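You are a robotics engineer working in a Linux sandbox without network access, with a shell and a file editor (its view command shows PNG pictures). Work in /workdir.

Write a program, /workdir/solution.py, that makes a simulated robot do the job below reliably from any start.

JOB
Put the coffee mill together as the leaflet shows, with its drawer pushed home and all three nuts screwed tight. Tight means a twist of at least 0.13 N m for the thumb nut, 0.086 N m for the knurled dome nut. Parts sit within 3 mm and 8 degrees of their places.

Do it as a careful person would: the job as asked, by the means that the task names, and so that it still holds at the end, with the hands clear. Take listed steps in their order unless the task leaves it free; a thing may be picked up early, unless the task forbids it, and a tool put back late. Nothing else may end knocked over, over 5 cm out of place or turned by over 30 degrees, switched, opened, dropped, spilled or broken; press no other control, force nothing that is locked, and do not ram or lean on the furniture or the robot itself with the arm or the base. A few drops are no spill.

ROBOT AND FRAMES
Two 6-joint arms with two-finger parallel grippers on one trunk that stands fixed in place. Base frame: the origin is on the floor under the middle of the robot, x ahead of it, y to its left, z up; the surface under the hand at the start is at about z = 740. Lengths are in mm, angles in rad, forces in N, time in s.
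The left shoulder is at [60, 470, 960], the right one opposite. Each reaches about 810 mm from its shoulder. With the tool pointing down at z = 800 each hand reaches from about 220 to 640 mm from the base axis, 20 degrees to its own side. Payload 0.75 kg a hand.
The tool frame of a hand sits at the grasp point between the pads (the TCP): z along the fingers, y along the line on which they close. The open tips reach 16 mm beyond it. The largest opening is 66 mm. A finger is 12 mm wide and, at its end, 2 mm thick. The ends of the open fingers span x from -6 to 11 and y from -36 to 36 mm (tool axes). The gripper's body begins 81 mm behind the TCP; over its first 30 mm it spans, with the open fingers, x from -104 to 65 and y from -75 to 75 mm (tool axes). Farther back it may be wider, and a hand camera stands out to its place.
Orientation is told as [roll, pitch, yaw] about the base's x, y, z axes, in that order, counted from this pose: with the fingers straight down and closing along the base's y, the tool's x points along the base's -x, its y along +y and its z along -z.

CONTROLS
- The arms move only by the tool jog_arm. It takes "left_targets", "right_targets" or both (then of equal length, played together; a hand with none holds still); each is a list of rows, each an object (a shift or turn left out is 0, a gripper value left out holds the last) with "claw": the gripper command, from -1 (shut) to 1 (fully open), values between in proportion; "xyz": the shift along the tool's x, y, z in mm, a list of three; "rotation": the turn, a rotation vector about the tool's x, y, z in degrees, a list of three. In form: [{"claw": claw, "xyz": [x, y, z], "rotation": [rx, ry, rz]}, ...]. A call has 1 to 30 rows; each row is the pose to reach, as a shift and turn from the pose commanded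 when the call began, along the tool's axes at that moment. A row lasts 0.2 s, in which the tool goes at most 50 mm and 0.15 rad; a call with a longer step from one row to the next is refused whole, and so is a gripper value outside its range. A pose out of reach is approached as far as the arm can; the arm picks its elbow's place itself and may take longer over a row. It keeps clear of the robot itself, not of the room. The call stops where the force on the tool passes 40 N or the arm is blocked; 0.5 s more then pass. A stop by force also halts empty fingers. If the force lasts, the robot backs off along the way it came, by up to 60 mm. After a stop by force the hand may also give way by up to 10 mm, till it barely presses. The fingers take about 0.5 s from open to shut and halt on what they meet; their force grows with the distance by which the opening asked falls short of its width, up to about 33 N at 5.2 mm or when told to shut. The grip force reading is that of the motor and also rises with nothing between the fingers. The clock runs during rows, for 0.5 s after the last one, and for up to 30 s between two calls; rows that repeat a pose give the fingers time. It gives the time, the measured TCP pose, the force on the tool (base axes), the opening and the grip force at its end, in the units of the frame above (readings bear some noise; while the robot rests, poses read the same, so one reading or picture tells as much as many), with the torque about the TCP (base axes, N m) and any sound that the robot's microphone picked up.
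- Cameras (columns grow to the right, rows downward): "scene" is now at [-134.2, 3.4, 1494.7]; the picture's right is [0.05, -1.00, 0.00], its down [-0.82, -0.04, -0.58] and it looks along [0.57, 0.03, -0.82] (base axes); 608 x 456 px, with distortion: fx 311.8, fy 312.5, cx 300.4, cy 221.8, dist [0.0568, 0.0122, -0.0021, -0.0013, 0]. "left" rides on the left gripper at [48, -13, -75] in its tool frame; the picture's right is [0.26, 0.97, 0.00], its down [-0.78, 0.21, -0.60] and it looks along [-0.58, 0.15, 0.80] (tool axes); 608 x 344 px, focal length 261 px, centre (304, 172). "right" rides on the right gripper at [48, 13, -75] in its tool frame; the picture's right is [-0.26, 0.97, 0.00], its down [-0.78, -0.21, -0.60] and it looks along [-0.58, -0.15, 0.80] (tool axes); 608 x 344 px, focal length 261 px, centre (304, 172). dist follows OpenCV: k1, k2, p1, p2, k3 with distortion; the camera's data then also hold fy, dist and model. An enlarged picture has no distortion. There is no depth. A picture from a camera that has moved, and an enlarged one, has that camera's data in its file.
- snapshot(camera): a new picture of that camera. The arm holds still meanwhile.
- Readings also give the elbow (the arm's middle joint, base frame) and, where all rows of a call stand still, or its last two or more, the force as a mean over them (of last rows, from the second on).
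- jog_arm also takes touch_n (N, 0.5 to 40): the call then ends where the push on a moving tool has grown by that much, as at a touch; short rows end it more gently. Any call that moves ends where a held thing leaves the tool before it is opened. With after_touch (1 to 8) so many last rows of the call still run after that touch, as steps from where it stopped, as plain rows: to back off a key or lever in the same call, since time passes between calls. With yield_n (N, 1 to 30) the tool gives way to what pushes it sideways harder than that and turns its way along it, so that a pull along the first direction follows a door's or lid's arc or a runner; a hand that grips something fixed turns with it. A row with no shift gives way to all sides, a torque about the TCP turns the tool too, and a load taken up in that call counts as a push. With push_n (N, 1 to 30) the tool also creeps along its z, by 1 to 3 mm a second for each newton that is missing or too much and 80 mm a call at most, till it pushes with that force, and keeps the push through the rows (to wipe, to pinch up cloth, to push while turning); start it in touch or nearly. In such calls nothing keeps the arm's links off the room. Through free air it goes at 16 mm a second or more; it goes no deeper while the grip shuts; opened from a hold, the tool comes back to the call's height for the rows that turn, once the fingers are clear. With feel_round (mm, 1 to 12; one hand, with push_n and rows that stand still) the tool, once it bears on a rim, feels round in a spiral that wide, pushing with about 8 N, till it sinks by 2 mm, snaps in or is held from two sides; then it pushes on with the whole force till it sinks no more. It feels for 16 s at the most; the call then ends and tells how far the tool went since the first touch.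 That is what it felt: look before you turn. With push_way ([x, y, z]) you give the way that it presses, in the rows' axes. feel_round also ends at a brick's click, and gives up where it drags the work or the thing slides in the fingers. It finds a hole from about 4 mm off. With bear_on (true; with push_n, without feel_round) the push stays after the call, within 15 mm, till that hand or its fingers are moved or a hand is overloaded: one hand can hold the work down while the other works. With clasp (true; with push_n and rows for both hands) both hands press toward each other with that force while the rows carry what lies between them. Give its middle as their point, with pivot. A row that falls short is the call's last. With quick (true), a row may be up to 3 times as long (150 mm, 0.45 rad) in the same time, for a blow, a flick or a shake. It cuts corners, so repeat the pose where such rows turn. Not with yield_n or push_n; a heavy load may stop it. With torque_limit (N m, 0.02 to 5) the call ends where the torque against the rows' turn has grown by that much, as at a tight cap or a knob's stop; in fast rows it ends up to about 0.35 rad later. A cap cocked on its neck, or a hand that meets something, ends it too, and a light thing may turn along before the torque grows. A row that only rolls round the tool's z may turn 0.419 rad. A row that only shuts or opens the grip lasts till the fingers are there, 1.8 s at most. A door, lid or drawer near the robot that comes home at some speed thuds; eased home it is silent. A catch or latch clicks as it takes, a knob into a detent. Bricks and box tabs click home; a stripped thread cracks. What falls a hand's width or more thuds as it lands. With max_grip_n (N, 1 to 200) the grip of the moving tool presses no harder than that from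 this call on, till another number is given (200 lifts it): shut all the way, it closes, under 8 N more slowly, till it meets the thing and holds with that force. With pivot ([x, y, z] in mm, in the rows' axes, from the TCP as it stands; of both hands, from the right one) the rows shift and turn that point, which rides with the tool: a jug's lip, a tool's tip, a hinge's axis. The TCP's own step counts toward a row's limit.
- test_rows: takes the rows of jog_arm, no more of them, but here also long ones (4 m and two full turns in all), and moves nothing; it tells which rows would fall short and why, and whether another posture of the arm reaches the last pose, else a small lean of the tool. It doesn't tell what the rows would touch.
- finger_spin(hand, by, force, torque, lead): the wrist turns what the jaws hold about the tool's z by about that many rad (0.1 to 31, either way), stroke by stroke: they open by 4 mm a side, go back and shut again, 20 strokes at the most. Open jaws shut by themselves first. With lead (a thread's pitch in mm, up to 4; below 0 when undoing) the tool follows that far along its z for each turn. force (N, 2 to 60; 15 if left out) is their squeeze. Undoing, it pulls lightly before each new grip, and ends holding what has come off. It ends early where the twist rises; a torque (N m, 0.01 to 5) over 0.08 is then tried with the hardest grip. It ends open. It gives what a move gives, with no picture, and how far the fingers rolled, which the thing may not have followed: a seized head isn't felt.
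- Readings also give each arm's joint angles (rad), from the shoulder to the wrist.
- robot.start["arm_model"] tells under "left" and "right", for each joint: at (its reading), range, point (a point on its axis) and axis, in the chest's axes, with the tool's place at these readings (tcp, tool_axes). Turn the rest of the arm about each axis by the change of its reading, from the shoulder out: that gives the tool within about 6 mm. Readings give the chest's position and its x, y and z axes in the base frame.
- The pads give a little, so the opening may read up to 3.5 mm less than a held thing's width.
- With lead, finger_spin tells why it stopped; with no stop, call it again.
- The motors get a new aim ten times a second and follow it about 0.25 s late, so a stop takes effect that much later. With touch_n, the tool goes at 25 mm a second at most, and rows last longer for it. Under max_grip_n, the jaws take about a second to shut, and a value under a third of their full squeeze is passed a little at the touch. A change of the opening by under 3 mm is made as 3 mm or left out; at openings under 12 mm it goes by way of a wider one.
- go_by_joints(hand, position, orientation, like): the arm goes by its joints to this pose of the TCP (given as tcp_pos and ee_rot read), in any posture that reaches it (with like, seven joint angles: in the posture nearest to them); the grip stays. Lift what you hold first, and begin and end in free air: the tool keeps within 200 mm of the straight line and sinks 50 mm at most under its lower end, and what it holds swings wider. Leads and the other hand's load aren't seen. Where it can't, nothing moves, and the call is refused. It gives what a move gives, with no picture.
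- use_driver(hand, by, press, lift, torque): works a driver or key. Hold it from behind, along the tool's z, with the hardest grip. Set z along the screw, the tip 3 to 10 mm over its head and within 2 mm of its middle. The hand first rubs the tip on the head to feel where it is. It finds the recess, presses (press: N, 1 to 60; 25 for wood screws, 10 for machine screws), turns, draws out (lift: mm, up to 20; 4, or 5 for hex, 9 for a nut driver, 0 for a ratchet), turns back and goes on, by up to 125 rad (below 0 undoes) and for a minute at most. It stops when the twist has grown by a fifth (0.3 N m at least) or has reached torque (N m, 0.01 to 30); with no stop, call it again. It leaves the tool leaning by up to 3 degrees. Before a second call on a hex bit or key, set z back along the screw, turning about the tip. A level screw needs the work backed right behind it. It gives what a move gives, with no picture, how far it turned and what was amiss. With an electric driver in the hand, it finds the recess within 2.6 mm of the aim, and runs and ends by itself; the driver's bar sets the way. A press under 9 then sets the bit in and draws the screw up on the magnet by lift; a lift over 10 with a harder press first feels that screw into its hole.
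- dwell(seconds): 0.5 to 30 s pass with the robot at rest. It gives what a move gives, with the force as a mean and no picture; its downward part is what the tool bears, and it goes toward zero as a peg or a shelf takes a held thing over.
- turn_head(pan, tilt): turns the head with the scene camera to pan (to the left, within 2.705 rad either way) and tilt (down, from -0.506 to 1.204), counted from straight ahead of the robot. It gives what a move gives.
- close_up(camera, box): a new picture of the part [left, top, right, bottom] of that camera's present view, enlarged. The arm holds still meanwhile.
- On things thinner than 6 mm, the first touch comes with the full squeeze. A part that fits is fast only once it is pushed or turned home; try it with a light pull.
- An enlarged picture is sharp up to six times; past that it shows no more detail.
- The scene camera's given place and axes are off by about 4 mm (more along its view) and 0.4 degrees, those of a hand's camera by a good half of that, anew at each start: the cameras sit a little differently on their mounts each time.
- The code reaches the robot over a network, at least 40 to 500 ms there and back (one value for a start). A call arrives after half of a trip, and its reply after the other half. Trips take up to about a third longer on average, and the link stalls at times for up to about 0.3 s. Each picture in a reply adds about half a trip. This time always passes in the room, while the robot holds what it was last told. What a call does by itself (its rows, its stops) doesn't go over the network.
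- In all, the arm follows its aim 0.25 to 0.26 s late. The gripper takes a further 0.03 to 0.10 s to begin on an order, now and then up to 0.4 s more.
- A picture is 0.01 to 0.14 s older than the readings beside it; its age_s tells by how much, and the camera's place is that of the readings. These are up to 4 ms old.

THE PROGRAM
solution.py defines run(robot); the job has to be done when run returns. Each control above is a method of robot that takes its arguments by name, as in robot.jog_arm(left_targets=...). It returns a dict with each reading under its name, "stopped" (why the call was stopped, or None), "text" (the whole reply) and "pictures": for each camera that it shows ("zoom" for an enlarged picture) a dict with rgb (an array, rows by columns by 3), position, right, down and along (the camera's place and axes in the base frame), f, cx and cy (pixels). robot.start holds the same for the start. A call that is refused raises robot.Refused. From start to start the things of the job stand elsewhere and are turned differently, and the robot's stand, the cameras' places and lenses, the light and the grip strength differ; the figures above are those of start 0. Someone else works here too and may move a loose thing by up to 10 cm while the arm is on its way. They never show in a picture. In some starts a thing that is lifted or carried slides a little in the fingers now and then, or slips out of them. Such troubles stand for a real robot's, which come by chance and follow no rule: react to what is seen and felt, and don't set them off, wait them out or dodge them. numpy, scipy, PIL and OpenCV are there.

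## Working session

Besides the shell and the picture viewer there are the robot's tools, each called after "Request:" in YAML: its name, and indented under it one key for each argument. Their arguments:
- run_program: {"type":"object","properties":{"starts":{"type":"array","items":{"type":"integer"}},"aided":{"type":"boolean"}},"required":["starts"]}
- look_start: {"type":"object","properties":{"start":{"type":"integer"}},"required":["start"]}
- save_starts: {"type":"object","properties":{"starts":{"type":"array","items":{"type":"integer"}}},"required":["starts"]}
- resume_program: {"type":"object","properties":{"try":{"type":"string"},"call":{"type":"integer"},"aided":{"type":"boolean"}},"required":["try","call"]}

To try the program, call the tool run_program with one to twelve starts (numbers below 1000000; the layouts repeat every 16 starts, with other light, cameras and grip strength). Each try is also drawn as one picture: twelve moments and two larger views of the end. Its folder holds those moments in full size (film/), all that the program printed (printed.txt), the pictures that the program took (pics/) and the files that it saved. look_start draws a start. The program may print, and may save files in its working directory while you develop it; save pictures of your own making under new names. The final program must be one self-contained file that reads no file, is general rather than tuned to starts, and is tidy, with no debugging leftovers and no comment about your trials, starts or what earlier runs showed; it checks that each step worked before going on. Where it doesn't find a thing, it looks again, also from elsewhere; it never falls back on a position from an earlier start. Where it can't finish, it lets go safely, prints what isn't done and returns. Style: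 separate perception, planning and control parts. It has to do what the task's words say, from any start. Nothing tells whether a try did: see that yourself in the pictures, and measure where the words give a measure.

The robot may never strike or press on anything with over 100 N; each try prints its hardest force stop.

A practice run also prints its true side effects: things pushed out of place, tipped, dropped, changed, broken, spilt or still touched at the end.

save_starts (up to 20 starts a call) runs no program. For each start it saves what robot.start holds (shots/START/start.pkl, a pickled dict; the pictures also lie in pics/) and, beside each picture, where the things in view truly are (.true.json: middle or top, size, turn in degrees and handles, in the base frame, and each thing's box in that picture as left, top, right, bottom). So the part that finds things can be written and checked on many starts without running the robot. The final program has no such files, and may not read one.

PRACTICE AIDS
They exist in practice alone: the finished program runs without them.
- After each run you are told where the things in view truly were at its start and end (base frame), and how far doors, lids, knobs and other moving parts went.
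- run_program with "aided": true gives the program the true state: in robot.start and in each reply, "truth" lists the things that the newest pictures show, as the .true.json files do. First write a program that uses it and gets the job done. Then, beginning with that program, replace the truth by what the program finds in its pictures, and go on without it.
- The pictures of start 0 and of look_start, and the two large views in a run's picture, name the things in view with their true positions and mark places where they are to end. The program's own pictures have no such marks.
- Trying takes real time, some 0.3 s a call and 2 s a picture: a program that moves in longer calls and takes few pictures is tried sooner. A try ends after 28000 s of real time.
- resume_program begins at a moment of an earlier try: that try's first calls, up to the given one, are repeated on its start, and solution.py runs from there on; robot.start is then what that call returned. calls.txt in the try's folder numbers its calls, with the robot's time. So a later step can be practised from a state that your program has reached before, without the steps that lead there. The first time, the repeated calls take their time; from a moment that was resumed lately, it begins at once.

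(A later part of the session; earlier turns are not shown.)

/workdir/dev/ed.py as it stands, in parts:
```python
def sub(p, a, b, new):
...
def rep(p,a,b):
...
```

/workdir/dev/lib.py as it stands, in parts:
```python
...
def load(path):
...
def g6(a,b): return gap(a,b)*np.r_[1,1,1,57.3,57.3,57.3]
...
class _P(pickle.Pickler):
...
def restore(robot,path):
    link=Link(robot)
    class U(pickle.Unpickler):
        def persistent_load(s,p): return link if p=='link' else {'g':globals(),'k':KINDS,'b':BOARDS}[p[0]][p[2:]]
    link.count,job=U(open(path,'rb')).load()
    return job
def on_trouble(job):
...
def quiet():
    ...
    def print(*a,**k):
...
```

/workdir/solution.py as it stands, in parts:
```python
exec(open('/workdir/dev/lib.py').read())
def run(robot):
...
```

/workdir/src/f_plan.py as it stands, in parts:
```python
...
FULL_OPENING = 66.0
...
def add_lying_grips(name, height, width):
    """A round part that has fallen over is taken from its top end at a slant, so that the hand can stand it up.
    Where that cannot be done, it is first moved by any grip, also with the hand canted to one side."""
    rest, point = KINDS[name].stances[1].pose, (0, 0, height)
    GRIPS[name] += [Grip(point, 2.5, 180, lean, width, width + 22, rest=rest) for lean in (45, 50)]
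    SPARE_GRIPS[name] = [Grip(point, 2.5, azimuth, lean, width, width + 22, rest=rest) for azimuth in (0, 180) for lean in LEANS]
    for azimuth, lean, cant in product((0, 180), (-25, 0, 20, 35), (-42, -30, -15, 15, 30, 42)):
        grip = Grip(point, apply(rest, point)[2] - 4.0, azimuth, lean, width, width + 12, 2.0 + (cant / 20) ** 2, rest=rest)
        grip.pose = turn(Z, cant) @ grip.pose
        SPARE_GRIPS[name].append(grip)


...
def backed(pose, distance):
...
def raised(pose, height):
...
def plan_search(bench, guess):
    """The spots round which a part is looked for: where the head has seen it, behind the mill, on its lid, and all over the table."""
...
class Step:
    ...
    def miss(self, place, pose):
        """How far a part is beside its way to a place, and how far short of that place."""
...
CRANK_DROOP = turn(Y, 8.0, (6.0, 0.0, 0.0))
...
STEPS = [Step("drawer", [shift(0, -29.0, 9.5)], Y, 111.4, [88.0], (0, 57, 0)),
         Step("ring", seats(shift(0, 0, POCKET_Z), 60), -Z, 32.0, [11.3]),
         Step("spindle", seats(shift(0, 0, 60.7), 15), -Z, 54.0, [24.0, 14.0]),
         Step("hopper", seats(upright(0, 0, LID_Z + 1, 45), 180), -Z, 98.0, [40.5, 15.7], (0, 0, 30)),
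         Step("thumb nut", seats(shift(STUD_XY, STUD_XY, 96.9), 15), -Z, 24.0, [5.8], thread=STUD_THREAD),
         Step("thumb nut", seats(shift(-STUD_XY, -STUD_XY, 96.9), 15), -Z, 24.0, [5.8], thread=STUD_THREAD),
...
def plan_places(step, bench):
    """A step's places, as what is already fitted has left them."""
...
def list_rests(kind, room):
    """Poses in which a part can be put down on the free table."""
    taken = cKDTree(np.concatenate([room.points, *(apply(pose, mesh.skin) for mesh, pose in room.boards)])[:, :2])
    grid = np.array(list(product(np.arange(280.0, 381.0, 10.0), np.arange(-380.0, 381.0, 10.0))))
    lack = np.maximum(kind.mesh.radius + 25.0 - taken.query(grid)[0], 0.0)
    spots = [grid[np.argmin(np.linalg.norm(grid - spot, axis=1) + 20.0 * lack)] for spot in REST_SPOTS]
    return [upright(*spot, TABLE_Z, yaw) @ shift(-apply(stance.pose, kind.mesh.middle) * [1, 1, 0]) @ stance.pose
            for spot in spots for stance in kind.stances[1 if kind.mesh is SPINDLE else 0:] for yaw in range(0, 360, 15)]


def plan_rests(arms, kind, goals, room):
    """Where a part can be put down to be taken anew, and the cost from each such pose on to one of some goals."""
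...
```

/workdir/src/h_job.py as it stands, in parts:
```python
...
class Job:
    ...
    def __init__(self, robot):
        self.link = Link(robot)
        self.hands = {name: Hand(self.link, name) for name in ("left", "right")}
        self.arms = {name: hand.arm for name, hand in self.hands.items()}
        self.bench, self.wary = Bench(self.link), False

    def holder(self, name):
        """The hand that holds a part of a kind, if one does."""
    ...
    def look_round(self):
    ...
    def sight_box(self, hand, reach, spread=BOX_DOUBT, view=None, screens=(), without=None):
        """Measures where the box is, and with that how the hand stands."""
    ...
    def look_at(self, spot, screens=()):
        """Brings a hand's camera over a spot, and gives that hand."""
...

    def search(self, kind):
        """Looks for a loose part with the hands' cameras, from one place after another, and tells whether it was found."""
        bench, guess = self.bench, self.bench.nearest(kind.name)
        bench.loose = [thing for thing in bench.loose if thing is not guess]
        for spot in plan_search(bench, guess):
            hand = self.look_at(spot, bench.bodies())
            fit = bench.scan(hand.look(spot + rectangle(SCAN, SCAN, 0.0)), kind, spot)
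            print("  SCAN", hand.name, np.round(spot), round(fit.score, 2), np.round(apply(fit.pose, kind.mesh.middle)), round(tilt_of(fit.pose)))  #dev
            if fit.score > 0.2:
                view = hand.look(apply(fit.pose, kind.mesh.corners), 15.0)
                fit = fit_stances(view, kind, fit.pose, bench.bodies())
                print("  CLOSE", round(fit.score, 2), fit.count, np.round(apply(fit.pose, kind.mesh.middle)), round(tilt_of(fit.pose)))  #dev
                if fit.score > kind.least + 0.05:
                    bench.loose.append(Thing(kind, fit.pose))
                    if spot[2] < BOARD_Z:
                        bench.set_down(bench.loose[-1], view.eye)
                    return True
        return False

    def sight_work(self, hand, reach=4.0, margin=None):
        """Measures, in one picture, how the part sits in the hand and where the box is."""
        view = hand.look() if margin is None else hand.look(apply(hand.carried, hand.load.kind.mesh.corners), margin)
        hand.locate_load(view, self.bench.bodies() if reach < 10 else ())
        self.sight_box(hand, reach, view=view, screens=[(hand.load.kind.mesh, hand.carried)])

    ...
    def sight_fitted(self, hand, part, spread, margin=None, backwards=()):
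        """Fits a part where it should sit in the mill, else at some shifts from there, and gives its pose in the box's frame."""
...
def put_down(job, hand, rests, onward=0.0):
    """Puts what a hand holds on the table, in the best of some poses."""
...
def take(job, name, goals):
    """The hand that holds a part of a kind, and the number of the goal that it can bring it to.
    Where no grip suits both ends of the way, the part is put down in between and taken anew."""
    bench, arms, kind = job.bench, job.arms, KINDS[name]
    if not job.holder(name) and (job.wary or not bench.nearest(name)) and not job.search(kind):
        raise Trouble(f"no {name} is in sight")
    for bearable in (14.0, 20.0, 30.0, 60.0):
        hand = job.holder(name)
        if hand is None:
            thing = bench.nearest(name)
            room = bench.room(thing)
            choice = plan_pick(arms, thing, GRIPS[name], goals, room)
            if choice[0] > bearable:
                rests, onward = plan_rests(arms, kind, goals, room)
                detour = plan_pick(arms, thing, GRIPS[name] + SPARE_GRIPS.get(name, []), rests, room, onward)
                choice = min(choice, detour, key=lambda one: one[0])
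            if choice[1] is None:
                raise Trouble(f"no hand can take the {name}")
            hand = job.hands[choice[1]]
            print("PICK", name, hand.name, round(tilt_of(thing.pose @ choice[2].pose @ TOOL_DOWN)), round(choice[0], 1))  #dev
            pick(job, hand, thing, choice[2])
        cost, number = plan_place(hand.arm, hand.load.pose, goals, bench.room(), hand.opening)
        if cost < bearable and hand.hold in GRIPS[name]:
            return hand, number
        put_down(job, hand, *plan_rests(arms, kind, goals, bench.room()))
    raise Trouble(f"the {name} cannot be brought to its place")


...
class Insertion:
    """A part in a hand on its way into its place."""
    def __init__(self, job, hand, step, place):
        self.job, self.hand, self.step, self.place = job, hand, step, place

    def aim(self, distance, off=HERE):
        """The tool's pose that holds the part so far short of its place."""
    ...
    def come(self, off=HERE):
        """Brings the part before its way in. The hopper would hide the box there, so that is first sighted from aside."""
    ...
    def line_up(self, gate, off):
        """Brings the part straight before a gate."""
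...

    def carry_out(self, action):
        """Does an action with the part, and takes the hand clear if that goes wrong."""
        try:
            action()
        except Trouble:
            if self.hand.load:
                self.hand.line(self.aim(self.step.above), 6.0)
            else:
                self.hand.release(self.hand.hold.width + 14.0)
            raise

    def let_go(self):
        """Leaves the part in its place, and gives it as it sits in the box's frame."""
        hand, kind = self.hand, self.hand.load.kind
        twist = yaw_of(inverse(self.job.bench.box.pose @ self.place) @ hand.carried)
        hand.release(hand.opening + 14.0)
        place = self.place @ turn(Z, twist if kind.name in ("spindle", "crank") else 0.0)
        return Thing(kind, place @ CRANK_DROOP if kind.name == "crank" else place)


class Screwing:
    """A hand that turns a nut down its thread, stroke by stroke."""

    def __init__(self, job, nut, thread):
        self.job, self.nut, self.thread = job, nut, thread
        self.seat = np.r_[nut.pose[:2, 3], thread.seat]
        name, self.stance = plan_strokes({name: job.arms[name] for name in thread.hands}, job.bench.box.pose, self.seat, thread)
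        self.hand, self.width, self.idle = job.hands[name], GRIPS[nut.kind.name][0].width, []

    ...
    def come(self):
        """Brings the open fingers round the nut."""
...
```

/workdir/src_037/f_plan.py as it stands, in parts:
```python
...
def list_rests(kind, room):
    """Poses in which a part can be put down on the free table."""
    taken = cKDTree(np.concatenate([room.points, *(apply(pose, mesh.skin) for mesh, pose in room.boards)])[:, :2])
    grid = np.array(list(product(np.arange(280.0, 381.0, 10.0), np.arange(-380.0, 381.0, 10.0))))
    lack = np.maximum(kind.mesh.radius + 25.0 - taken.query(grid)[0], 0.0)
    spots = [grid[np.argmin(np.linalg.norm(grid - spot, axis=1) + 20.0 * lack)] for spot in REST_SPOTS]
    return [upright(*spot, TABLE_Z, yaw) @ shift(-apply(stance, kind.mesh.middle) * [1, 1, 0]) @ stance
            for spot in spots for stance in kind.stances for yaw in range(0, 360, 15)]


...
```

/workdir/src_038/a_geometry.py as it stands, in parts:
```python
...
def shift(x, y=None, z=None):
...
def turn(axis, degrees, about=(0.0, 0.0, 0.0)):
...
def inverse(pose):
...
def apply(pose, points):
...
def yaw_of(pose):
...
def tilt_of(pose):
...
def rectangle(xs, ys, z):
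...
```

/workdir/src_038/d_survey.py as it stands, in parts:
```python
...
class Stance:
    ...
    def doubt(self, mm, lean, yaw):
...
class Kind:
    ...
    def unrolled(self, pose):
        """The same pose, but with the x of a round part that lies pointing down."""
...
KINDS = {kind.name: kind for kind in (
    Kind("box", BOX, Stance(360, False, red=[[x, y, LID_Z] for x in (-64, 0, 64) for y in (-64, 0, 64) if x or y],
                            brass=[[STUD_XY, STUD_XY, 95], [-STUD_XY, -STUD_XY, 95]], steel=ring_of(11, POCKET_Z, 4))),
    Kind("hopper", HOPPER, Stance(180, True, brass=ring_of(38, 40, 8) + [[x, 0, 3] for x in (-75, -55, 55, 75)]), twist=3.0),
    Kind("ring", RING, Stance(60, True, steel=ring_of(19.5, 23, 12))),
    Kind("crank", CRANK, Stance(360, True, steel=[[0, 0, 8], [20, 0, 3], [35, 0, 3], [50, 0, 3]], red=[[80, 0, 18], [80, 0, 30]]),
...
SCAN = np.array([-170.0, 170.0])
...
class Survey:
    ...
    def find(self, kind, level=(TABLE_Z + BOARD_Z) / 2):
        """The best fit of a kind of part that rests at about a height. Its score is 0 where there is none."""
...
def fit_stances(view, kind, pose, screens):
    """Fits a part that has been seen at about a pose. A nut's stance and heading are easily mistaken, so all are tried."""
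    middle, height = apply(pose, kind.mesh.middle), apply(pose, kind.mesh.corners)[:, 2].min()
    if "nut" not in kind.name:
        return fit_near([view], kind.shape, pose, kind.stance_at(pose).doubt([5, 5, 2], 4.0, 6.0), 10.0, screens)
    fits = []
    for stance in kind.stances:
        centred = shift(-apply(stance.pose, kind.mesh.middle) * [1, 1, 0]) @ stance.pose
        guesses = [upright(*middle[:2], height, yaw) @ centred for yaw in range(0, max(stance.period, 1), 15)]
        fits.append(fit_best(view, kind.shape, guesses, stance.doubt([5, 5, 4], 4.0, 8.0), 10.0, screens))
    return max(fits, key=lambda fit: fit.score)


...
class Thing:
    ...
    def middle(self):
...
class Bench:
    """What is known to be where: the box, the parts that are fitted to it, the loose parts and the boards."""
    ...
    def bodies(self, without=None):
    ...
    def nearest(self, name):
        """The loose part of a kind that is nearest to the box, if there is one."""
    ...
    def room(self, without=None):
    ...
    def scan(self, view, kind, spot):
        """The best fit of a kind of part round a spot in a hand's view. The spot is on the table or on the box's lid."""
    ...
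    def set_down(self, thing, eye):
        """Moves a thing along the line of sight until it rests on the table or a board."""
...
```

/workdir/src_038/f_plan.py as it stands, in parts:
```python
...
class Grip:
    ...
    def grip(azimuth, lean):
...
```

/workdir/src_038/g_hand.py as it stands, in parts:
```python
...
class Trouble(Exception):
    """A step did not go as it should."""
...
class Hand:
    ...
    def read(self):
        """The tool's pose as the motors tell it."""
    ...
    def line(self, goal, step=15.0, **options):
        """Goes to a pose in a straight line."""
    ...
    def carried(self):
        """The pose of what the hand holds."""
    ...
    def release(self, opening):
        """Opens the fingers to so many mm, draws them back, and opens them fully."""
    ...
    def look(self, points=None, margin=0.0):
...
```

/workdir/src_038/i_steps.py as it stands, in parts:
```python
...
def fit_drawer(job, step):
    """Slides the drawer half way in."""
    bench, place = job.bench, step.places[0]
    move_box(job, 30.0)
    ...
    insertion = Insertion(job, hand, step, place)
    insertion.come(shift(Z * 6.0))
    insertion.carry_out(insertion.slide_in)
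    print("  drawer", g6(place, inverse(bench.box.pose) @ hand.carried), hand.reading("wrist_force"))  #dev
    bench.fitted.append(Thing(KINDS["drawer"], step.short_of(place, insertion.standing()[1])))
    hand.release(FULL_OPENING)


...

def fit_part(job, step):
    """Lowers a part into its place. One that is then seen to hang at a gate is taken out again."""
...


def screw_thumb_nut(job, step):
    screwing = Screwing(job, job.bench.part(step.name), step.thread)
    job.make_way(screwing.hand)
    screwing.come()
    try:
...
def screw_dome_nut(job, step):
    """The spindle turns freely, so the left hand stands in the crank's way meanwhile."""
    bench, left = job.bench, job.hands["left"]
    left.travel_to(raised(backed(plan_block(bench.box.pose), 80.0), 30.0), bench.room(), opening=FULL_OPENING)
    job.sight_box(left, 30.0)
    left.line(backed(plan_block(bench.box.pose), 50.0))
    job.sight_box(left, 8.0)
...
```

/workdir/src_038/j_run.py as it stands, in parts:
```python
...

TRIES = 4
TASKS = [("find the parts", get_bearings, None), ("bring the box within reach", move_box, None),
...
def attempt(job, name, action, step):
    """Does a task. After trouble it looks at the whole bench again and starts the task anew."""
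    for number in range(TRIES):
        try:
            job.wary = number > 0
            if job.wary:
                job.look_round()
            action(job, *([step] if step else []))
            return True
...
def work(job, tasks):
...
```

View /workdir/pics/a.png

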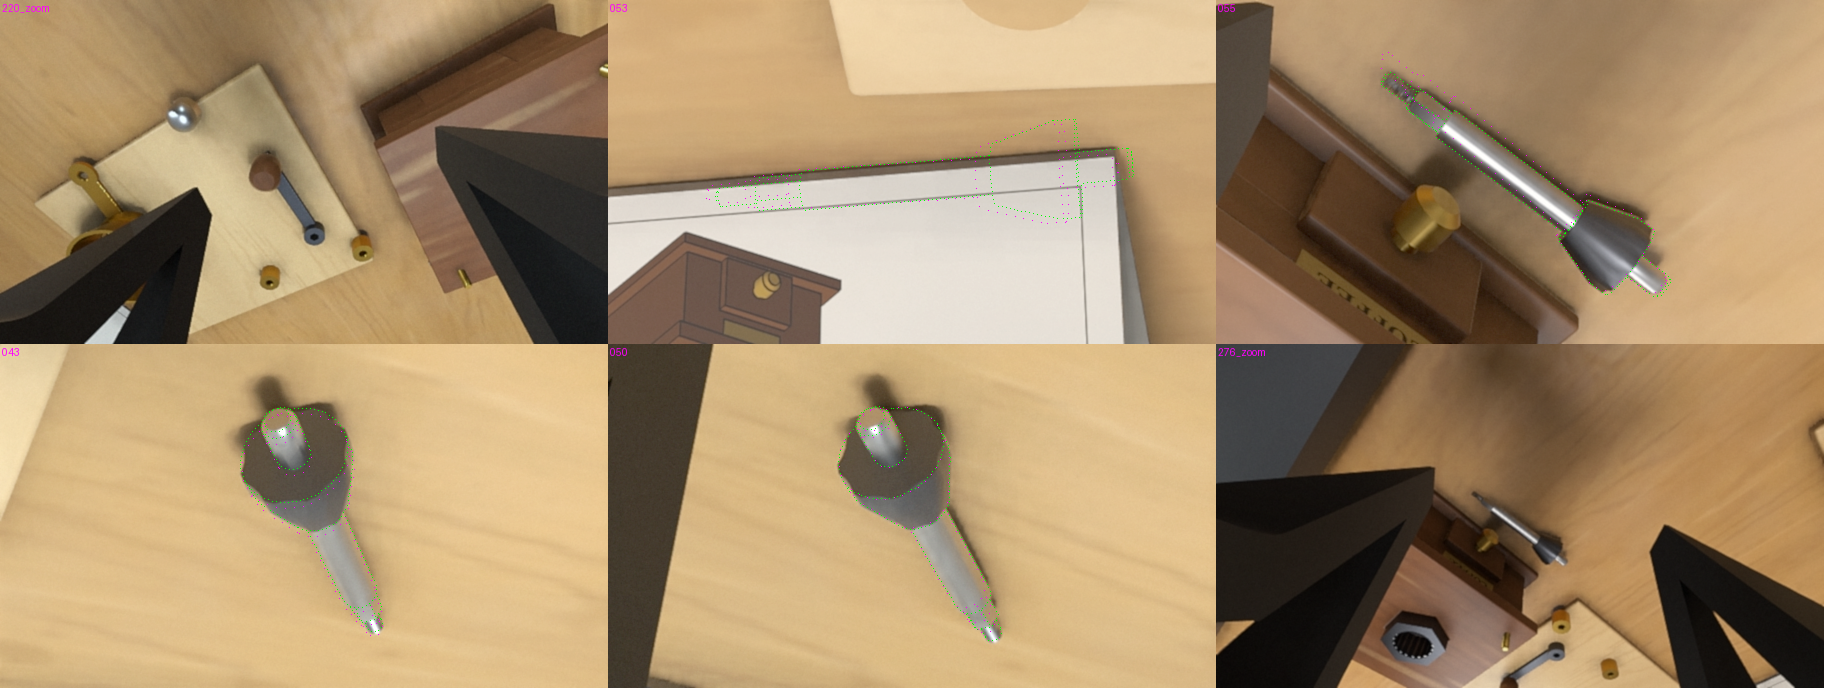

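```bash
cd /workdir && python3 - <<'E'
exec(open('dev/ed.py').read())
rep('src/f_plan.py','(-25, 0, 20, 35), (-42, -30, -15, 15, 30, 42))','(-25, 0, 20, 35), (-42, -30, -15, 0, 15, 30, 42))')
rep('src/f_plan.py','for stance in kind.stances[1 if kind.mesh is SPINDLE else 0:] for yaw','for stance in kind.stances for yaw')
rep('src/d_survey.py','4.0, 6.0), 10.0, screens)','4.0, 6.0), 15.0, screens)')
rep('src/d_survey.py','4.0, 8.0), 10.0, screens))','4.0, 8.0), 15.0, screens))')
rep('src/h_job.py','self.bench, self.wary = Bench(self.link), False','self.bench, self.failures = Bench(self.link), 0')
sub('src/h_job.py','    def search(self, kind):','    def sight_work','''    def sight_loose(self, hand, kind, pose):
        """Looks closely at a part that seems to lie at a pose, and gives how well it fits there and the part."""
        view = hand.look(apply(pose, kind.mesh.corners), 20.0)
        fit = fit_stances(view, kind, pose, self.bench.bodies())
        print("  CLOSE", round(fit.score, 2), fit.count, np.round(apply(fit.pose, kind.mesh.middle)), round(tilt_of(fit.pose)))  #dev
        thing = Thing(kind, kind.unrolled(fit.pose))
        if thing.middle[2] < TABLE_Z + POCKET_Z:
            self.bench.set_down(thing, view.eye)
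        return fit.score, thing

    def search(self, kind):
        """Looks for a loose part with the hands' cameras, from one place after another, until it is clearly seen.
        A find that the head's camera has made too counts for more."""
        bench, guess = self.bench, self.bench.nearest(kind.name)
        bench.loose = [thing for thing in bench.loose if thing is not guess]
        finds, clear = [(kind.least + 0.05, None)], kind.least + 0.17
        if guess:
            score, thing = self.sight_loose(self.look_at(guess.middle, bench.bodies()), kind, guess.pose)
            finds.append((score + 0.12 * (score > kind.least), thing))
        for spot in plan_search(bench, guess):
            if max(score for score, _ in finds) > clear:
                break
            hand = self.look_at(spot, bench.bodies())
            fit = bench.scan(hand.look(spot + rectangle(SCAN, SCAN, 0.0)), kind, spot)
            print("  SCAN", hand.name, np.round(spot), round(fit.score, 2), np.round(apply(fit.pose, kind.mesh.middle)), round(tilt_of(fit.pose)))  #dev
            if fit.score > 0.2:
                finds.append(self.sight_loose(hand, kind, fit.pose))
        _, thing = max(finds, key=lambda find: find[0])
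        if thing is None:
            raise Trouble(f"no {kind.name} is in sight")
        bench.loose.append(thing)

''')
rep('src/h_job.py','''    Where no grip suits both ends of the way, the part is put down in between and taken anew."""
    bench, arms, kind = job.bench, job.arms, KINDS[name]
    if not job.holder(name) and (job.wary or not bench.nearest(name)) and not job.search(kind):
        raise Trouble(f"no {name} is in sight")
''','''    Where no grip suits both ends of the way, or a hold has failed twice, the part is put down in between and taken anew."""
    bench, arms, kind = job.bench, job.arms, KINDS[name]
    if not job.holder(name) and (job.failures or not bench.nearest(name)):
        job.search(kind)
    if job.holder(name) and job.failures == 2:
        put_down(job, job.holder(name), *plan_rests(arms, kind, goals, bench.room()))
''')
rep('src/h_job.py','''        self.job, self.hand, self.step, self.place = job, hand, step, place
''','''        self.job, self.hand, self.step, self.place, self.load = job, hand, step, place, hand.load
''')
sub('src/h_job.py','    def carry_out(self, action):','class Screwing','''    def carry_out(self, action):
        """Does an action with the part, and takes it clear if that goes wrong. One that has slipped out may have fallen into place."""
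        try:
            action()
        except Trouble as trouble:
            if self.hand.load:
                self.hand.line(self.aim(self.step.above), 6.0)
                raise
            print(f"Over its place, {trouble}.")

    def let_go(self):
        """Leaves the part in its place, and gives it as it should sit in the box's frame."""
        hand, kind = self.hand, self.load.kind
        twist = yaw_of(inverse(self.job.bench.box.pose @ self.place) @ hand.pose @ self.load.pose)
        hand.release(hand.hold.width + 14.0)
        place = self.place @ turn(Z, twist if kind.name in ("spindle", "crank") else 0.0)
        return Thing(kind, place @ CRANK_DROOP if kind.name == "crank" else place)


''')
rep('src/i_steps.py','''    insertion.carry_out(insertion.slide_in)
''','''    insertion.carry_out(insertion.slide_in)
    if not hand.load:
        hand.release(FULL_OPENING)
        raise Trouble("the drawer is not in its opening")
''')
sub('src/i_steps.py','def fit_part(job, step):','def screw_thumb_nut','''def lower_part(job, step):
    """Takes a part and lowers it into its place, and gives the hand that did it."""
    bench, places = job.bench, plan_places(step, job.bench)
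    hand, number = take(job, step.name, [bench.box.pose @ place for place in places])
    insertion = Insertion(job, hand, step, places[number])
    insertion.come()
    insertion.carry_out(insertion.go_home)
    bench.fitted.append(insertion.let_go())
    return hand


def fit_part(job, step):
    """Sees to it that a part sits in its place. One that is seen to hang at a gate is taken out again."""
    bench, heights = job.bench, [-3.0, -6.0] if step.thread else step.gates
    for _ in range(3):
        if len(bench.fitted) > STEPS.index(step):
            hand = job.look_at(apply(bench.box.pose, bench.fitted[-1].middle))
        else:
            hand = lower_part(job, step)
        part = bench.fitted[-1]
        fit = job.sight_fitted(hand, part, doubt([2.0, 2.0, 1.5], 2.0), backwards=np.outer(heights, Z))
        print("  CHECK", step.name, g6(part.pose, fit.pose), round(fit.score, 2))  #dev
        beside, short = step.miss(part.pose, fit.pose)
        if fit.score >= 0.25 and beside < 4.0 and short < 6.5 and tilt_of(inverse(part.pose) @ fit.pose) < 8.0:
            return
        bench.fitted.remove(part)
        if fit.score < 0.25:
            raise Trouble(f"the {step.name} is not seen in its place")
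        bench.loose.append(Thing(part.kind, bench.box.pose @ fit.pose))
    raise Trouble(f"the {step.name} does not stay in its place")


''')
E
grep -h "CHECK" runs/03[6-8]_start*/log.txt | grep -v drawer | python3 -c "
import sys,re,collections,numpy as np
D=collections.defaultdict(list)
for l in sys.stdin:
    m=re.match(r'\s*CHECK ([a-z ]+) \[(.*)\] ([\d.]+)',l); D[m[1]].append([*map(float,m[2].split()),float(m[3])])
np.set_printoptions(precision=2,suppress=True)
for k,v in D.items(): v=np.array(v); print(k,len(v),'min',v.min(0),'max',v.max(0),'score5',np.sort(v[:,6])[:5])
"
```

```text
ring 34 min [-0.6  -0.66  0.23 -0.25 -0.29 -0.67  0.57] max [0.51 0.59 1.04 0.47 0.47 0.4  0.78] score5 [0.57 0.57 0.57 0.58 0.58]
spindle 31 min [-1.27 -0.42 -1.37 -0.73 -0.26 -0.44  0.42] max [0.75 0.77 0.33 0.42 0.62 0.65 0.64] score5 [0.42 0.45 0.46 0.47 0.48]
hopper 30 min [-0.84 -0.83 -0.38 -0.36 -0.31 -0.5   0.64] max [1.21 1.09 0.54 0.47 0.44 0.51 0.77] score5 [0.64 0.64 0.65 0.65 0.65]
thumb nut 60 min [-0.74 -0.81 -0.61 -0.82 -0.72 -0.17  0.53] max [0.83 1.02 0.74 0.59 1.36 0.15 0.73] score5 [0.53 0.53 0.55 0.55 0.55]
crank 32 min [-1.99 -0.61 -1.54 -0.8  -5.86 -2.01  0.42] max [0.78 2.95 4.42 7.48 6.81 1.93 0.66] score5 [0.42 0.47 0.49 0.49 0.5 ]
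dome nut 29 min [-0.73 -0.5  -0.59 -0.87 -0.66 -0.23  0.44] max [0.92 0.67 7.34 0.92 1.1  0.16 0.79] score5 [0.44 0.51 0.51 0.52 0.52]
```

```bash
cd /workdir && python3 - <<'E'
exec(open('dev/ed.py').read())
rep('src/i_steps.py','''            hand = job.look_at(apply(bench.box.pose, bench.fitted[-1].middle))
        else:
            hand = lower_part(job, step)
        part = bench.fitted[-1]
        fit = job.sight_fitted(hand, part, doubt([2.0, 2.0, 1.5], 2.0), backwards=np.outer(heights, Z))
''','''            hand, margin = job.look_at(apply(bench.box.pose, bench.fitted[-1].middle)), 50.0
            job.sight_box(hand, 20.0, without=bench.fitted[-1])
        else:
            hand, margin = lower_part(job, step), None
        part = bench.fitted[-1]
        fit = job.sight_fitted(hand, part, doubt([2.0, 2.0, 1.5], 2.0), margin, np.outer(heights, Z))
''')
rep('src/i_steps.py','''def screw_thumb_nut(job, step):
''','''def screw_thumb_nut(job, step):
    if job.failures:
        fit_part(job, step)
''')
rep('src/i_steps.py','''    bench, left = job.bench, job.hands["left"]
''','''    bench, left = job.bench, job.hands["left"]
    if job.failures:
        fit_part(job, step)
''')
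rep('src/j_run.py','''    for number in range(TRIES):
        try:
            job.wary = number > 0
            if job.wary:
                job.look_round()
''','''    for job.failures in range(TRIES):
        try:
            if job.failures:
                job.look_round()
''')
rep('src/j_run.py','''    for job.failures in range(TRIES):
        try:
            if job.failures:
''','''    for failures in range(TRIES):
        job.failures = failures
        try:
            if failures:
''')
rep('src/j_run.py','TRIES = 4','TRIES = 5')
rep('dev/lib.py',"    link.count,job=U(open(path,'rb')).load()\n","    link.count,job=U(open(path,'rb')).load(); job.failures=0\n")
E
cat > dev/drops2.py <<'E'
exec(open('/workdir/dev/lib.py').read()); exec(open('/workdir/dev/x.py').read()); quiet()
_pick=pick; SEEN=set(); RNG=[None]
def pick(job,hand,thing,grip):
    _pick(job,hand,thing,grip)
    if thing.kind.name!='spindle' or 'spindle' in SEEN: return
    SEEN.add('spindle'); rng=RNG[0]
    hand.line(shift(rng.normal(0,5),rng.normal(0,5),rng.uniform(0,10))@hand.pose)
    print('DROP spindle',np.round(hand.carried[:3,3]))
    hand.grip(40); hand.line(backed(hand.pose,70)); hand.grip(0.0); hand.line(raised(hand.pose,5))
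_enter=Insertion.enter
def enter(self,gate):
    if self.step.name not in SEEN and self.step.name!='spindle' and RNG[0].random()<0.35:
        SEEN.add(self.step.name); self.line_up(gate,HERE); print('DROP over place',self.step.name,gate)
        self.hand.grip(self.hand.opening+10); self.hand.load=None; raise Trouble('it has slipped')
    _enter(self,gate)
Insertion.enter=enter
_fit_part=fit_part
def probe(job,step,part,tag):
    bench=job.bench
    hand=job.look_at(apply(bench.box.pose,part.middle)); job.sight_box(hand,20.0,without=part)
    fit=job.sight_fitted(hand,part,doubt([2.0,2.0,1.5],2.0),50.0,np.outer([-3.0,-6.0] if step.thread else step.gates,Z))
    print('PROBE',tag,step.name,g6(part.pose,fit.pose),round(fit.score,2))
def fit_part(job,step):
    if not job.failures: probe(job,step,Thing(KINDS[step.name],plan_places(step,job.bench)[0]),'absent')
    _fit_part(job,step)
    probe(job,step,job.bench.fitted[-1],'present')
TASKS=[(n,fit_part if a is _fit_part else a,s) for n,a,s in TASKS]
def run(robot):
    RNG[0]=np.random.default_rng(int(abs(robot.start['left_tcp_pos'][0]*1000+robot.start['right_tcp_pos'][1]*77+robot.start['pictures']['scene']['rgb'].sum())))
    job=Job(robot)
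    undone=work(job,[t for t in TASKS if not t[0].startswith(('tighten','turn the','see that'))])
    print("Not done: "+", ".join(undone) if undone else "The coffee mill is laid together")
E
cp dev/drops2.py solution.py; python3 build.py /tmp/b.py && python3 -m pyflakes /tmp/b.py; grep -n wary src/*.py
```

```text
python3.13: No module named pyflakes
```

Request:
run_program:
  starts: [4,5,12,13,14,15,16,17,18,19,25,27]
  aided: true

```text
start 4: the program ran to its end; ended at 591 s after 389 calls; force stops 0; side effects: none; picture: runs/041_start4/film.png
truly, at the start (base frame, mm): coffee mill box middle [525.0, 17.0, 791.0], turned -79.0 degrees; mill drawer middle [474.0, 335.0, 767.0], turned -109.0 degrees; ring burr middle [447.0, 147.0, 762.0], turned 16.0 degrees; burr spindle middle [620.0, 181.0, 804.0], turned -89.0 degrees; mill hopper middle [621.0, -198.0, 776.0], turned -89.0 degrees; mill crank middle [433.0, -246.0, 768.0], turned -46.0 degrees; thumb nut middle [442.0, -136.0, 758.0], turned -4.0 degrees; thumb nut middle [533.0, -209.0, 758.0], turned -153.0 degrees; knurled dome nut middle [445.0, -335.0, 750.0], turned -177.0 degrees; burr board middle [549.0, 224.0, 752.0], turned -89.0 degrees; hopper board middle [561.0, -199.0, 745.0], turned -89.0 degrees
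truly, at the end (base frame, mm): coffee mill box middle [301.0, -78.0, 791.0], turned -177.0 degrees; mill drawer middle [300.0, -49.0, 769.0], turned -177.0 degrees; ring burr middle [301.0, -78.0, 827.0], turned -117.0 degrees; burr spindle middle [300.0, -78.0, 855.0], turned -162.0 degrees; mill hopper middle [300.0, -78.0, 853.0], turned -132.0 degrees; mill crank middle [266.0, -48.0, 899.0], turned 138.0 degrees; thumb nut middle [251.0, -133.0, 845.0], turned 147.0 degrees; thumb nut middle [350.0, -24.0, 845.0], turned -106.0 degrees; knurled dome nut middle [299.0, -76.0, 913.0], turned -67.0 degrees
Could not put in the spindle: the spindle has slipped out of the fingers.
The coffee mill is laid together

start 5: the program ran to its end; ended at 485 s after 344 calls; force stops 0; side effects: none; picture: runs/041_start5/film.png
truly, at the start (base frame, mm): coffee mill box middle [487.0, 61.0, 791.0], turned -94.0 degrees; mill drawer middle [477.0, 384.0, 767.0], turned -156.0 degrees; ring burr middle [460.0, 189.0, 762.0], turned 163.0 degrees; burr spindle middle [615.0, 230.0, 804.0], turned -90.0 degrees; mill hopper middle [622.0, -267.0, 775.0], turned 92.0 degrees; mill crank middle [501.0, -297.0, 758.0], turned 144.0 degrees; thumb nut middle [443.0, -150.0, 758.0], turned 40.0 degrees; thumb nut middle [522.0, -66.0, 758.0], turned -99.0 degrees; knurled dome nut middle [369.0, -194.0, 750.0], turned -111.0 degrees; hopper board middle [545.0, -155.0, 745.0], turned -90.0 degrees; burr board middle [545.0, 275.0, 752.0], turned -90.0 degrees
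truly, at the end (base frame, mm): coffee mill box middle [306.0, -66.0, 791.0], turned 179.0 degrees; mill drawer middle [307.0, -37.0, 769.0], turned 179.0 degrees; ring burr middle [306.0, -66.0, 827.0], turned 180.0 degrees; burr spindle middle [305.0, -66.0, 855.0], turned -105.0 degrees; mill hopper middle [305.0, -66.0, 853.0], turned -136.0 degrees; mill crank middle [274.0, -35.0, 899.0], turned 135.0 degrees; thumb nut middle [254.0, -118.0, 845.0], turned 164.0 degrees; thumb nut middle [359.0, -15.0, 845.0], turned -10.0 degrees; knurled dome nut middle [304.0, -65.0, 913.0], turned 99.0 degrees
Could not put in the spindle: the spindle has slipped out of the fingers.
The coffee mill is laid together

start 12: the program ran to its end; ended at 694 s after 510 calls; force stops 0; side effects: none; picture: runs/041_start12/film.png
truly, at the start (base frame, mm): coffee mill box middle [493.0, -76.0, 791.0], turned -106.0 degrees; mill drawer middle [521.0, 239.0, 769.0], turned 70.0 degrees; ring burr middle [630.0, 224.0, 762.0], turned 157.0 degrees; burr spindle middle [641.0, 94.0, 804.0], turned -90.0 degrees; mill hopper middle [620.0, -355.0, 776.0], turned 3.0 degrees; mill crank middle [460.0, -306.0, 768.0], turned -90.0 degrees; thumb nut middle [480.0, -231.0, 758.0], turned -88.0 degrees; thumb nut middle [527.0, -236.0, 758.0], turned 117.0 degrees; knurled dome nut middle [377.0, -333.0, 750.0], turned 105.0 degrees; burr board middle [571.0, 138.0, 752.0], turned -90.0 degrees; hopper board middle [545.0, -305.0, 745.0], turned -90.0 degrees
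truly, at the end (base frame, mm): coffee mill box middle [296.0, -74.0, 791.0], turned -176.0 degrees; mill drawer middle [294.0, -45.0, 769.0], turned -176.0 degrees; ring burr middle [296.0, -75.0, 827.0], turned 124.0 degrees; burr spindle middle [295.0, -74.0, 855.0], turned -161.0 degrees; mill hopper middle [295.0, -74.0, 853.0], turned -131.0 degrees; mill crank middle [261.0, -44.0, 898.0], turned 139.0 degrees; thumb nut middle [247.0, -129.0, 845.0], turned -52.0 degrees; thumb nut middle [344.0, -19.0, 845.0], turned 144.0 degrees; knurled dome nut middle [294.0, -72.0, 913.0], turned -117.0 degrees
Could not put in the spindle: the spindle has slipped out of the fingers.
Could not put in the spindle: the spindle is not where it was.
Could not put on the second thumb nut: the thumb nut has slipped out of the fingers.
Could not put on the dome nut: the dome nut is not where it was.
The coffee mill is laid together

start 13: the program ran to its end; ended at 579 s after 436 calls; force stops 0; side effects: none; picture: runs/041_start13/film.png
truly, at the start (base frame, mm): coffee mill box middle [439.0, 14.0, 791.0], turned -64.0 degrees; mill drawer middle [590.0, 280.0, 769.0], turned 63.0 degrees; ring burr middle [446.0, 158.0, 762.0], turned 74.0 degrees; burr spindle middle [615.0, 180.0, 804.0], turned -90.0 degrees; mill hopper middle [605.0, -205.0, 776.0], turned -90.0 degrees; mill crank middle [390.0, -278.0, 764.0], turned -1.0 degrees; thumb nut middle [460.0, -139.0, 758.0], turned -5.0 degrees; thumb nut middle [520.0, -205.0, 758.0], turned 90.0 degrees; knurled dome nut middle [475.0, -255.0, 760.0], turned 70.0 degrees; burr board middle [545.0, 225.0, 752.0], turned -90.0 degrees; hopper board middle [545.0, -205.0, 745.0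], turned -90.0 degrees
truly, at the end (base frame, mm): coffee mill box middle [307.0, -84.0, 791.0], turned -173.0 degrees; mill drawer middle [303.0, -55.0, 769.0], turned -173.0 degrees; ring burr middle [307.0, -84.0, 827.0], turned -53.0 degrees; burr spindle middle [307.0, -83.0, 855.0], turned -113.0 degrees; mill hopper middle [307.0, -83.0, 853.0], turned -128.0 degrees; mill crank middle [281.0, -47.0, 898.0], turned 127.0 degrees; thumb nut middle [261.0, -142.0, 845.0], turned 149.0 degrees; thumb nut middle [352.0, -26.0, 845.0], turned 134.0 degrees; knurled dome nut middle [306.0, -81.0, 913.0], turned 76.0 degrees
Could not put in the spindle: the spindle has slipped out of the fingers.
Could not put on the hopper: the hopper has slipped out of the fingers.
The coffee mill is laid together

start 14: the program ran to its end; ended at 711 s after 537 calls; force stops 0; side effects: none; picture: runs/041_start14/film.png
truly, at the start (base frame, mm): coffee mill box middle [480.0, 1.0, 791.0], turned 100.0 degrees; mill drawer middle [493.0, 314.0, 769.0], turned -112.0 degrees; ring burr middle [623.0, 293.0, 762.0], turned 159.0 degrees; burr spindle middle [620.0, 186.0, 804.0], turned -82.0 degrees; mill hopper middle [605.0, -205.0, 776.0], turned -90.0 degrees; mill crank middle [561.0, -326.0, 758.0], turned 179.0 degrees; thumb nut middle [432.0, -131.0, 758.0], turned 68.0 degrees; thumb nut middle [512.0, -189.0, 758.0], turned 23.0 degrees; knurled dome nut middle [414.0, -312.0, 750.0], turned -75.0 degrees; burr board middle [544.0, 221.0, 752.0], turned -82.0 degrees; hopper board middle [545.0, -205.0, 745.0], turned -90.0 degrees
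truly, at the end (base frame, mm): coffee mill box middle [294.0, -72.0, 791.0], turned -179.0 degrees; mill drawer middle [294.0, -43.0, 769.0], turned -179.0 degrees; ring burr middle [294.0, -72.0, 827.0], turned 61.0 degrees; burr spindle middle [293.0, -71.0, 855.0], turned -90.0 degrees; mill hopper middle [293.0, -72.0, 853.0], turned -134.0 degrees; mill crank middle [255.0, -50.0, 899.0], turned 150.0 degrees; thumb nut middle [243.0, -125.0, 845.0], turned -142.0 degrees; thumb nut middle [345.0, -19.0, 845.0], turned 52.0 degrees; knurled dome nut middle [292.0, -71.0, 913.0], turned 28.0 degrees
Could not bring the box within reach: the box does not come to its place.
Could not put in the spindle: the spindle has slipped out of the fingers.
Could not put in the spindle: the spindle is not where it was.
The coffee mill is laid together

start 15: the program ran to its end; ended at 427 s after 291 calls; force stops 0; side effects: none; picture: runs/041_start15/film.png
truly, at the start (base frame, mm): coffee mill box middle [521.0, -46.0, 791.0], turned -81.0 degrees; mill drawer middle [498.0, 248.0, 769.0], turned 162.0 degrees; ring burr middle [405.0, 142.0, 758.0], turned 163.0 degrees; burr spindle middle [611.0, 117.0, 804.0], turned -95.0 degrees; mill hopper middle [605.0, -255.0, 776.0], turned -90.0 degrees; mill crank middle [460.0, -256.0, 768.0], turned -90.0 degrees; thumb nut middle [525.0, -167.0, 758.0], turned 162.0 degrees; thumb nut middle [533.0, -216.0, 758.0], turned 41.0 degrees; knurled dome nut middle [485.0, -381.0, 750.0], turned 93.0 degrees; hopper board middle [545.0, -255.0, 745.0], turned -90.0 degrees; burr board middle [545.0, 168.0, 752.0], turned -95.0 degrees
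truly, at the end (base frame, mm): coffee mill box middle [296.0, -74.0, 791.0], turned -179.0 degrees; mill drawer middle [295.0, -45.0, 769.0], turned -179.0 degrees; ring burr middle [296.0, -74.0, 827.0], turned -118.0 degrees; burr spindle middle [617.0, 105.0, 808.0], turned -96.0 degrees; mill hopper middle [605.0, -255.0, 776.0], turned -90.0 degrees; mill crank middle [460.0, -256.0, 768.0], turned -90.0 degrees; thumb nut middle [525.0, -167.0, 758.0], turned 162.0 degrees; thumb nut middle [533.0, -216.0, 758.0], turned 41.0 degrees; knurled dome nut middle [485.0, -381.0, 750.0], turned 93.0 degrees
Could not put in the spindle: the spindle has slipped out of the fingers.
Could not put in the spindle: no spindle is in sight.
Could not put in the spindle: no spindle is in sight.
Could not put in the spindle: no spindle is in sight.
Could not put in the spindle: no spindle is in sight.
Not done: put in the spindle, put on the hopper, put on the first thumb nut, put on the second thumb nut, put on the crank, put on the dome nut

start 16: the program ran to its end; ended at 919 s after 555 calls; force stops 0; side effects: none; picture: runs/041_start16/film.png
truly, at the start (base frame, mm): coffee mill box middle [440.0, 120.0, 791.0], turned -164.0 degrees; mill drawer middle [534.0, 431.0, 768.0], turned 68.0 degrees; ring burr middle [410.0, 258.0, 759.0], turned 86.0 degrees; burr spindle middle [613.0, 280.0, 804.0], turned -93.0 degrees; mill hopper middle [613.0, -136.0, 776.0], turned 80.0 degrees; mill crank middle [460.0, -106.0, 768.0], turned -90.0 degrees; thumb nut middle [428.0, -28.0, 758.0], turned -35.0 degrees; thumb nut middle [525.0, -39.0, 758.0], turned -108.0 degrees; knurled dome nut middle [492.0, -208.0, 760.0], turned 148.0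 degrees; hopper board middle [545.0, -105.0, 745.0], turned -90.0 degrees; burr board middle [545.0, 328.0, 752.0], turned -93.0 degrees
truly, at the end (base frame, mm): coffee mill box middle [307.0, -80.0, 791.0], turned -179.0 degrees; mill drawer middle [306.0, -51.0, 769.0], turned -179.0 degrees; ring burr middle [307.0, -80.0, 827.0], turned -179.0 degrees; burr spindle middle [306.0, -80.0, 855.0], turned -164.0 degrees; mill hopper middle [306.0, -80.0, 853.0], turned -134.0 degrees; mill crank middle [274.0, -50.0, 899.0], turned 136.0 degrees; thumb nut middle [256.0, -133.0, 845.0], turned 68.0 degrees; thumb nut middle [358.0, -27.0, 845.0], turned -35.0 degrees; knurled dome nut middle [305.0, -79.0, 913.0], turned 128.0 degrees; burr board middle [544.0, 328.0, 752.0], turned -93.0 degrees
Could not put in the spindle: the spindle has slipped out of the fingers.
Could not put in the spindle: the spindle is not where it was.
Could not put in the spindle: no spindle is in sight.
Could not put in the spindle: the spindle is not where it was.
Could not put on the second thumb nut: the thumb nut is not where it was.
The coffee mill is laid together

start 17: the program ran to its end; ended at 302 s after 177 calls; force stops 0; side effects: none; picture: runs/041_start17/film.png
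truly, at the start (base frame, mm): coffee mill box middle [585.0, 14.0, 791.0], turned 80.0 degrees; mill drawer middle [500.0, 296.0, 769.0], turned 143.0 degrees; ring burr middle [492.0, 176.0, 762.0], turned -5.0 degrees; burr spindle middle [667.0, 184.0, 804.0], turned -90.0 degrees; mill hopper middle [655.0, -205.0, 776.0], turned -90.0 degrees; mill crank middle [423.0, -264.0, 758.0], turned 24.0 degrees; thumb nut middle [553.0, -165.0, 758.0], turned -104.0 degrees; thumb nut middle [494.0, -156.0, 758.0], turned 69.0 degrees; knurled dome nut middle [576.0, -355.0, 750.0], turned -166.0 degrees; hopper board middle [595.0, -205.0, 745.0], turned -90.0 degrees
truly, at the end (base frame, mm): coffee mill box middle [296.0, -82.0, 791.0], turned 179.0 degrees; mill drawer middle [296.0, -53.0, 769.0], turned 179.0 degrees; ring burr middle [296.0, -82.0, 827.0], turned -1.0 degrees; burr spindle middle [734.0, 158.0, 755.0], turned -127.0 degrees; mill hopper middle [655.0, -205.0, 776.0], turned -90.0 degrees; mill crank middle [423.0, -264.0, 758.0], turned 24.0 degrees; thumb nut middle [553.0, -165.0, 758.0], turned -104.0 degrees; thumb nut middle [494.0, -156.0, 758.0], turned 69.0 degrees; knurled dome nut middle [576.0, -355.0, 750.0], turned -166.0 degrees; burr board middle [596.0, 229.0, 752.0], turned -90.0 degrees; coffee mill leaflet middle [870.0, -58.0, 873.0], turned -90.0 degrees
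Could not put in the spindle: the spindle has slipped out of the fingers.
Could not put in the spindle: no hand can take the spindle.
Could not put in the spindle: no hand can take the spindle.
Could not put in the spindle: no hand can take the spindle.
Could not put in the spindle: no hand can take the spindle.
Not done: put in the spindle, put on the hopper, put on the first thumb nut, put on the second thumb nut, put on the crank, put on the dome nut

start 18: the program ran to its end; ended at 582 s after 412 calls; force stops 0; side effects: none; picture: runs/041_start18/film.png
truly, at the start (base frame, mm): coffee mill box middle [460.0, 105.0, 791.0], turned 0.0 degrees; mill drawer middle [437.0, 385.0, 769.0], turned 115.0 degrees; ring burr middle [507.0, 274.0, 762.0], turned 12.0 degrees; burr spindle middle [614.0, 284.0, 804.0], turned -94.0 degrees; mill hopper middle [605.0, -105.0, 776.0], turned -90.0 degrees; mill crank middle [383.0, -143.0, 758.0], turned 39.0 degrees; thumb nut middle [468.0, -72.0, 758.0], turned 45.0 degrees; thumb nut middle [520.0, -105.0, 758.0], turned 90.0 degrees; knurled dome nut middle [436.0, -226.0, 750.0], turned 101.0 degrees; hopper board middle [545.0, -105.0, 745.0], turned -90.0 degrees
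truly, at the end (base frame, mm): coffee mill box middle [311.0, -29.0, 791.0], turned 179.0 degrees; mill drawer middle [311.0, 0.0, 769.0], turned 179.0 degrees; ring burr middle [310.0, -29.0, 827.0], turned -121.0 degrees; burr spindle middle [310.0, -29.0, 855.0], turned -122.0 degrees; mill hopper middle [310.0, -29.0, 853.0], turned 44.0 degrees; mill crank middle [288.0, 11.0, 902.0], turned 119.0 degrees; thumb nut middle [258.0, -80.0, 845.0], turned -147.0 degrees; thumb nut middle [364.0, 22.0, 845.0], turned 105.0 degrees; knurled dome nut middle [308.0, -25.0, 916.0], turned 70.0 degrees; burr board middle [547.0, 334.0, 752.0], turned -94.0 degrees
Could not put in the spindle: the spindle has slipped out of the fingers.
The coffee mill is laid together

start 19: the program ran to its end; ended at 629 s after 439 calls; force stops 0; side effects: none; picture: runs/041_start19/film.png
truly, at the start (base frame, mm): coffee mill box middle [525.0, 71.0, 791.0], turned -107.0 degrees; mill drawer middle [575.0, 379.0, 768.0], turned -166.0 degrees; ring burr middle [483.0, 277.0, 762.0], turned 82.0 degrees; burr spindle middle [627.0, 228.0, 804.0], turned -91.0 degrees; mill hopper middle [605.0, -155.0, 776.0], turned -90.0 degrees; mill crank middle [451.0, -287.0, 764.0], turned 133.0 degrees; thumb nut middle [567.0, -283.0, 748.0], turned -24.0 degrees; thumb nut middle [492.0, -134.0, 758.0], turned 150.0 degrees; knurled dome nut middle [473.0, -180.0, 760.0], turned 147.0 degrees; hopper board middle [545.0, -155.0, 745.0], turned -90.0 degrees
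truly, at the end (base frame, mm): coffee mill box middle [303.0, -78.0, 791.0], turned -179.0 degrees; mill drawer middle [302.0, -49.0, 769.0], turned -179.0 degrees; ring burr middle [302.0, -79.0, 827.0], turned 1.0 degrees; burr spindle middle [302.0, -78.0, 855.0], turned 135.0 degrees; mill hopper middle [303.0, -78.0, 853.0], turned -134.0 degrees; mill crank middle [272.0, -48.0, 899.0], turned 135.0 degrees; thumb nut middle [354.0, -26.0, 845.0], turned -25.0 degrees; thumb nut middle [252.0, -131.0, 845.0], turned -50.0 degrees; knurled dome nut middle [302.0, -78.0, 913.0], turned 28.0 degrees
Could not put in the spindle: the spindle has slipped out of the fingers.
Could not put in the spindle: no spindle is in sight.
The coffee mill is laid together

start 25: the program ran to its end; ended at 520 s after 400 calls; force stops 0; side effects: none; picture: runs/041_start25/film.png
truly, at the start (base frame, mm): coffee mill box middle [525.0, -40.0, 791.0], turned 17.0 degrees; mill drawer middle [457.0, 220.0, 769.0], turned 3.0 degrees; ring burr middle [574.0, 216.0, 762.0], turned -49.0 degrees; burr spindle middle [625.0, 133.0, 804.0], turned -86.0 degrees; mill hopper middle [605.0, -255.0, 776.0], turned -90.0 degrees; mill crank middle [464.0, -284.0, 768.0], turned -36.0 degrees; thumb nut middle [536.0, -186.0, 758.0], turned -124.0 degrees; thumb nut middle [478.0, -168.0, 758.0], turned 136.0 degrees; knurled dome nut middle [379.0, -297.0, 750.0], turned -12.0 degrees; hopper board middle [545.0, -255.0, 745.0], turned -90.0 degrees; burr board middle [552.0, 172.0, 752.0], turned -86.0 degrees
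truly, at the end (base frame, mm): coffee mill box middle [308.0, -115.0, 791.0], turned 178.0 degrees; mill drawer middle [309.0, -86.0, 769.0], turned 178.0 degrees; ring burr middle [309.0, -115.0, 827.0], turned -62.0 degrees; burr spindle middle [307.0, -115.0, 855.0], turned 27.0 degrees; mill hopper middle [307.0, -115.0, 853.0], turned -137.0 degrees; mill crank middle [270.0, -91.0, 898.0], turned 147.0 degrees; thumb nut middle [362.0, -65.0, 845.0], turned -98.0 degrees; thumb nut middle [254.0, -165.0, 845.0], turned 13.0 degrees; knurled dome nut middle [305.0, -114.0, 913.0], turned 103.0 degrees
Could not put in the spindle: the spindle has slipped out of the fingers.
The coffee mill is laid together

start 27: the program ran to its end; ended at 509 s after 391 calls; force stops 0; side effects: none; picture: runs/041_start27/film.png
truly, at the start (base frame, mm): coffee mill box middle [566.0, 5.0, 791.0], turned 82.0 degrees; mill drawer middle [432.0, 261.0, 769.0], turned -48.0 degrees; ring burr middle [567.0, 301.0, 760.0], turned -86.0 degrees; burr spindle middle [626.0, 151.0, 804.0], turned -91.0 degrees; mill hopper middle [605.0, -205.0, 776.0], turned -90.0 degrees; mill crank middle [408.0, -300.0, 765.0], turned 55.0 degrees; thumb nut middle [534.0, -148.0, 758.0], turned 108.0 degrees; thumb nut middle [600.0, -331.0, 748.0], turned 16.0 degrees; knurled dome nut middle [546.0, -337.0, 750.0], turned 88.0 degrees; hopper board middle [545.0, -205.0, 745.0], turned -90.0 degrees; burr board middle [557.0, 198.0, 752.0], turned -91.0 degrees
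truly, at the end (base frame, mm): coffee mill box middle [289.0, -76.0, 791.0], turned -180.0 degrees; mill drawer middle [288.0, -47.0, 769.0], turned -180.0 degrees; ring burr middle [289.0, -77.0, 827.0], turned -120.0 degrees; burr spindle middle [290.0, -75.0, 855.0], turned -134.0 degrees; mill hopper middle [290.0, -75.0, 853.0], turned -135.0 degrees; mill crank middle [278.0, -33.0, 899.0], turned 106.0 degrees; thumb nut middle [238.0, -128.0, 845.0], turned -71.0 degrees; thumb nut middle [341.0, -24.0, 845.0], turned 17.0 degrees; knurled dome nut middle [290.0, -74.0, 913.0], turned 75.0 degrees
Could not put in the drawer: the drawer is not where it was.
Could not put in the spindle: the spindle has slipped out of the fingers.
The coffee mill is laid together
```

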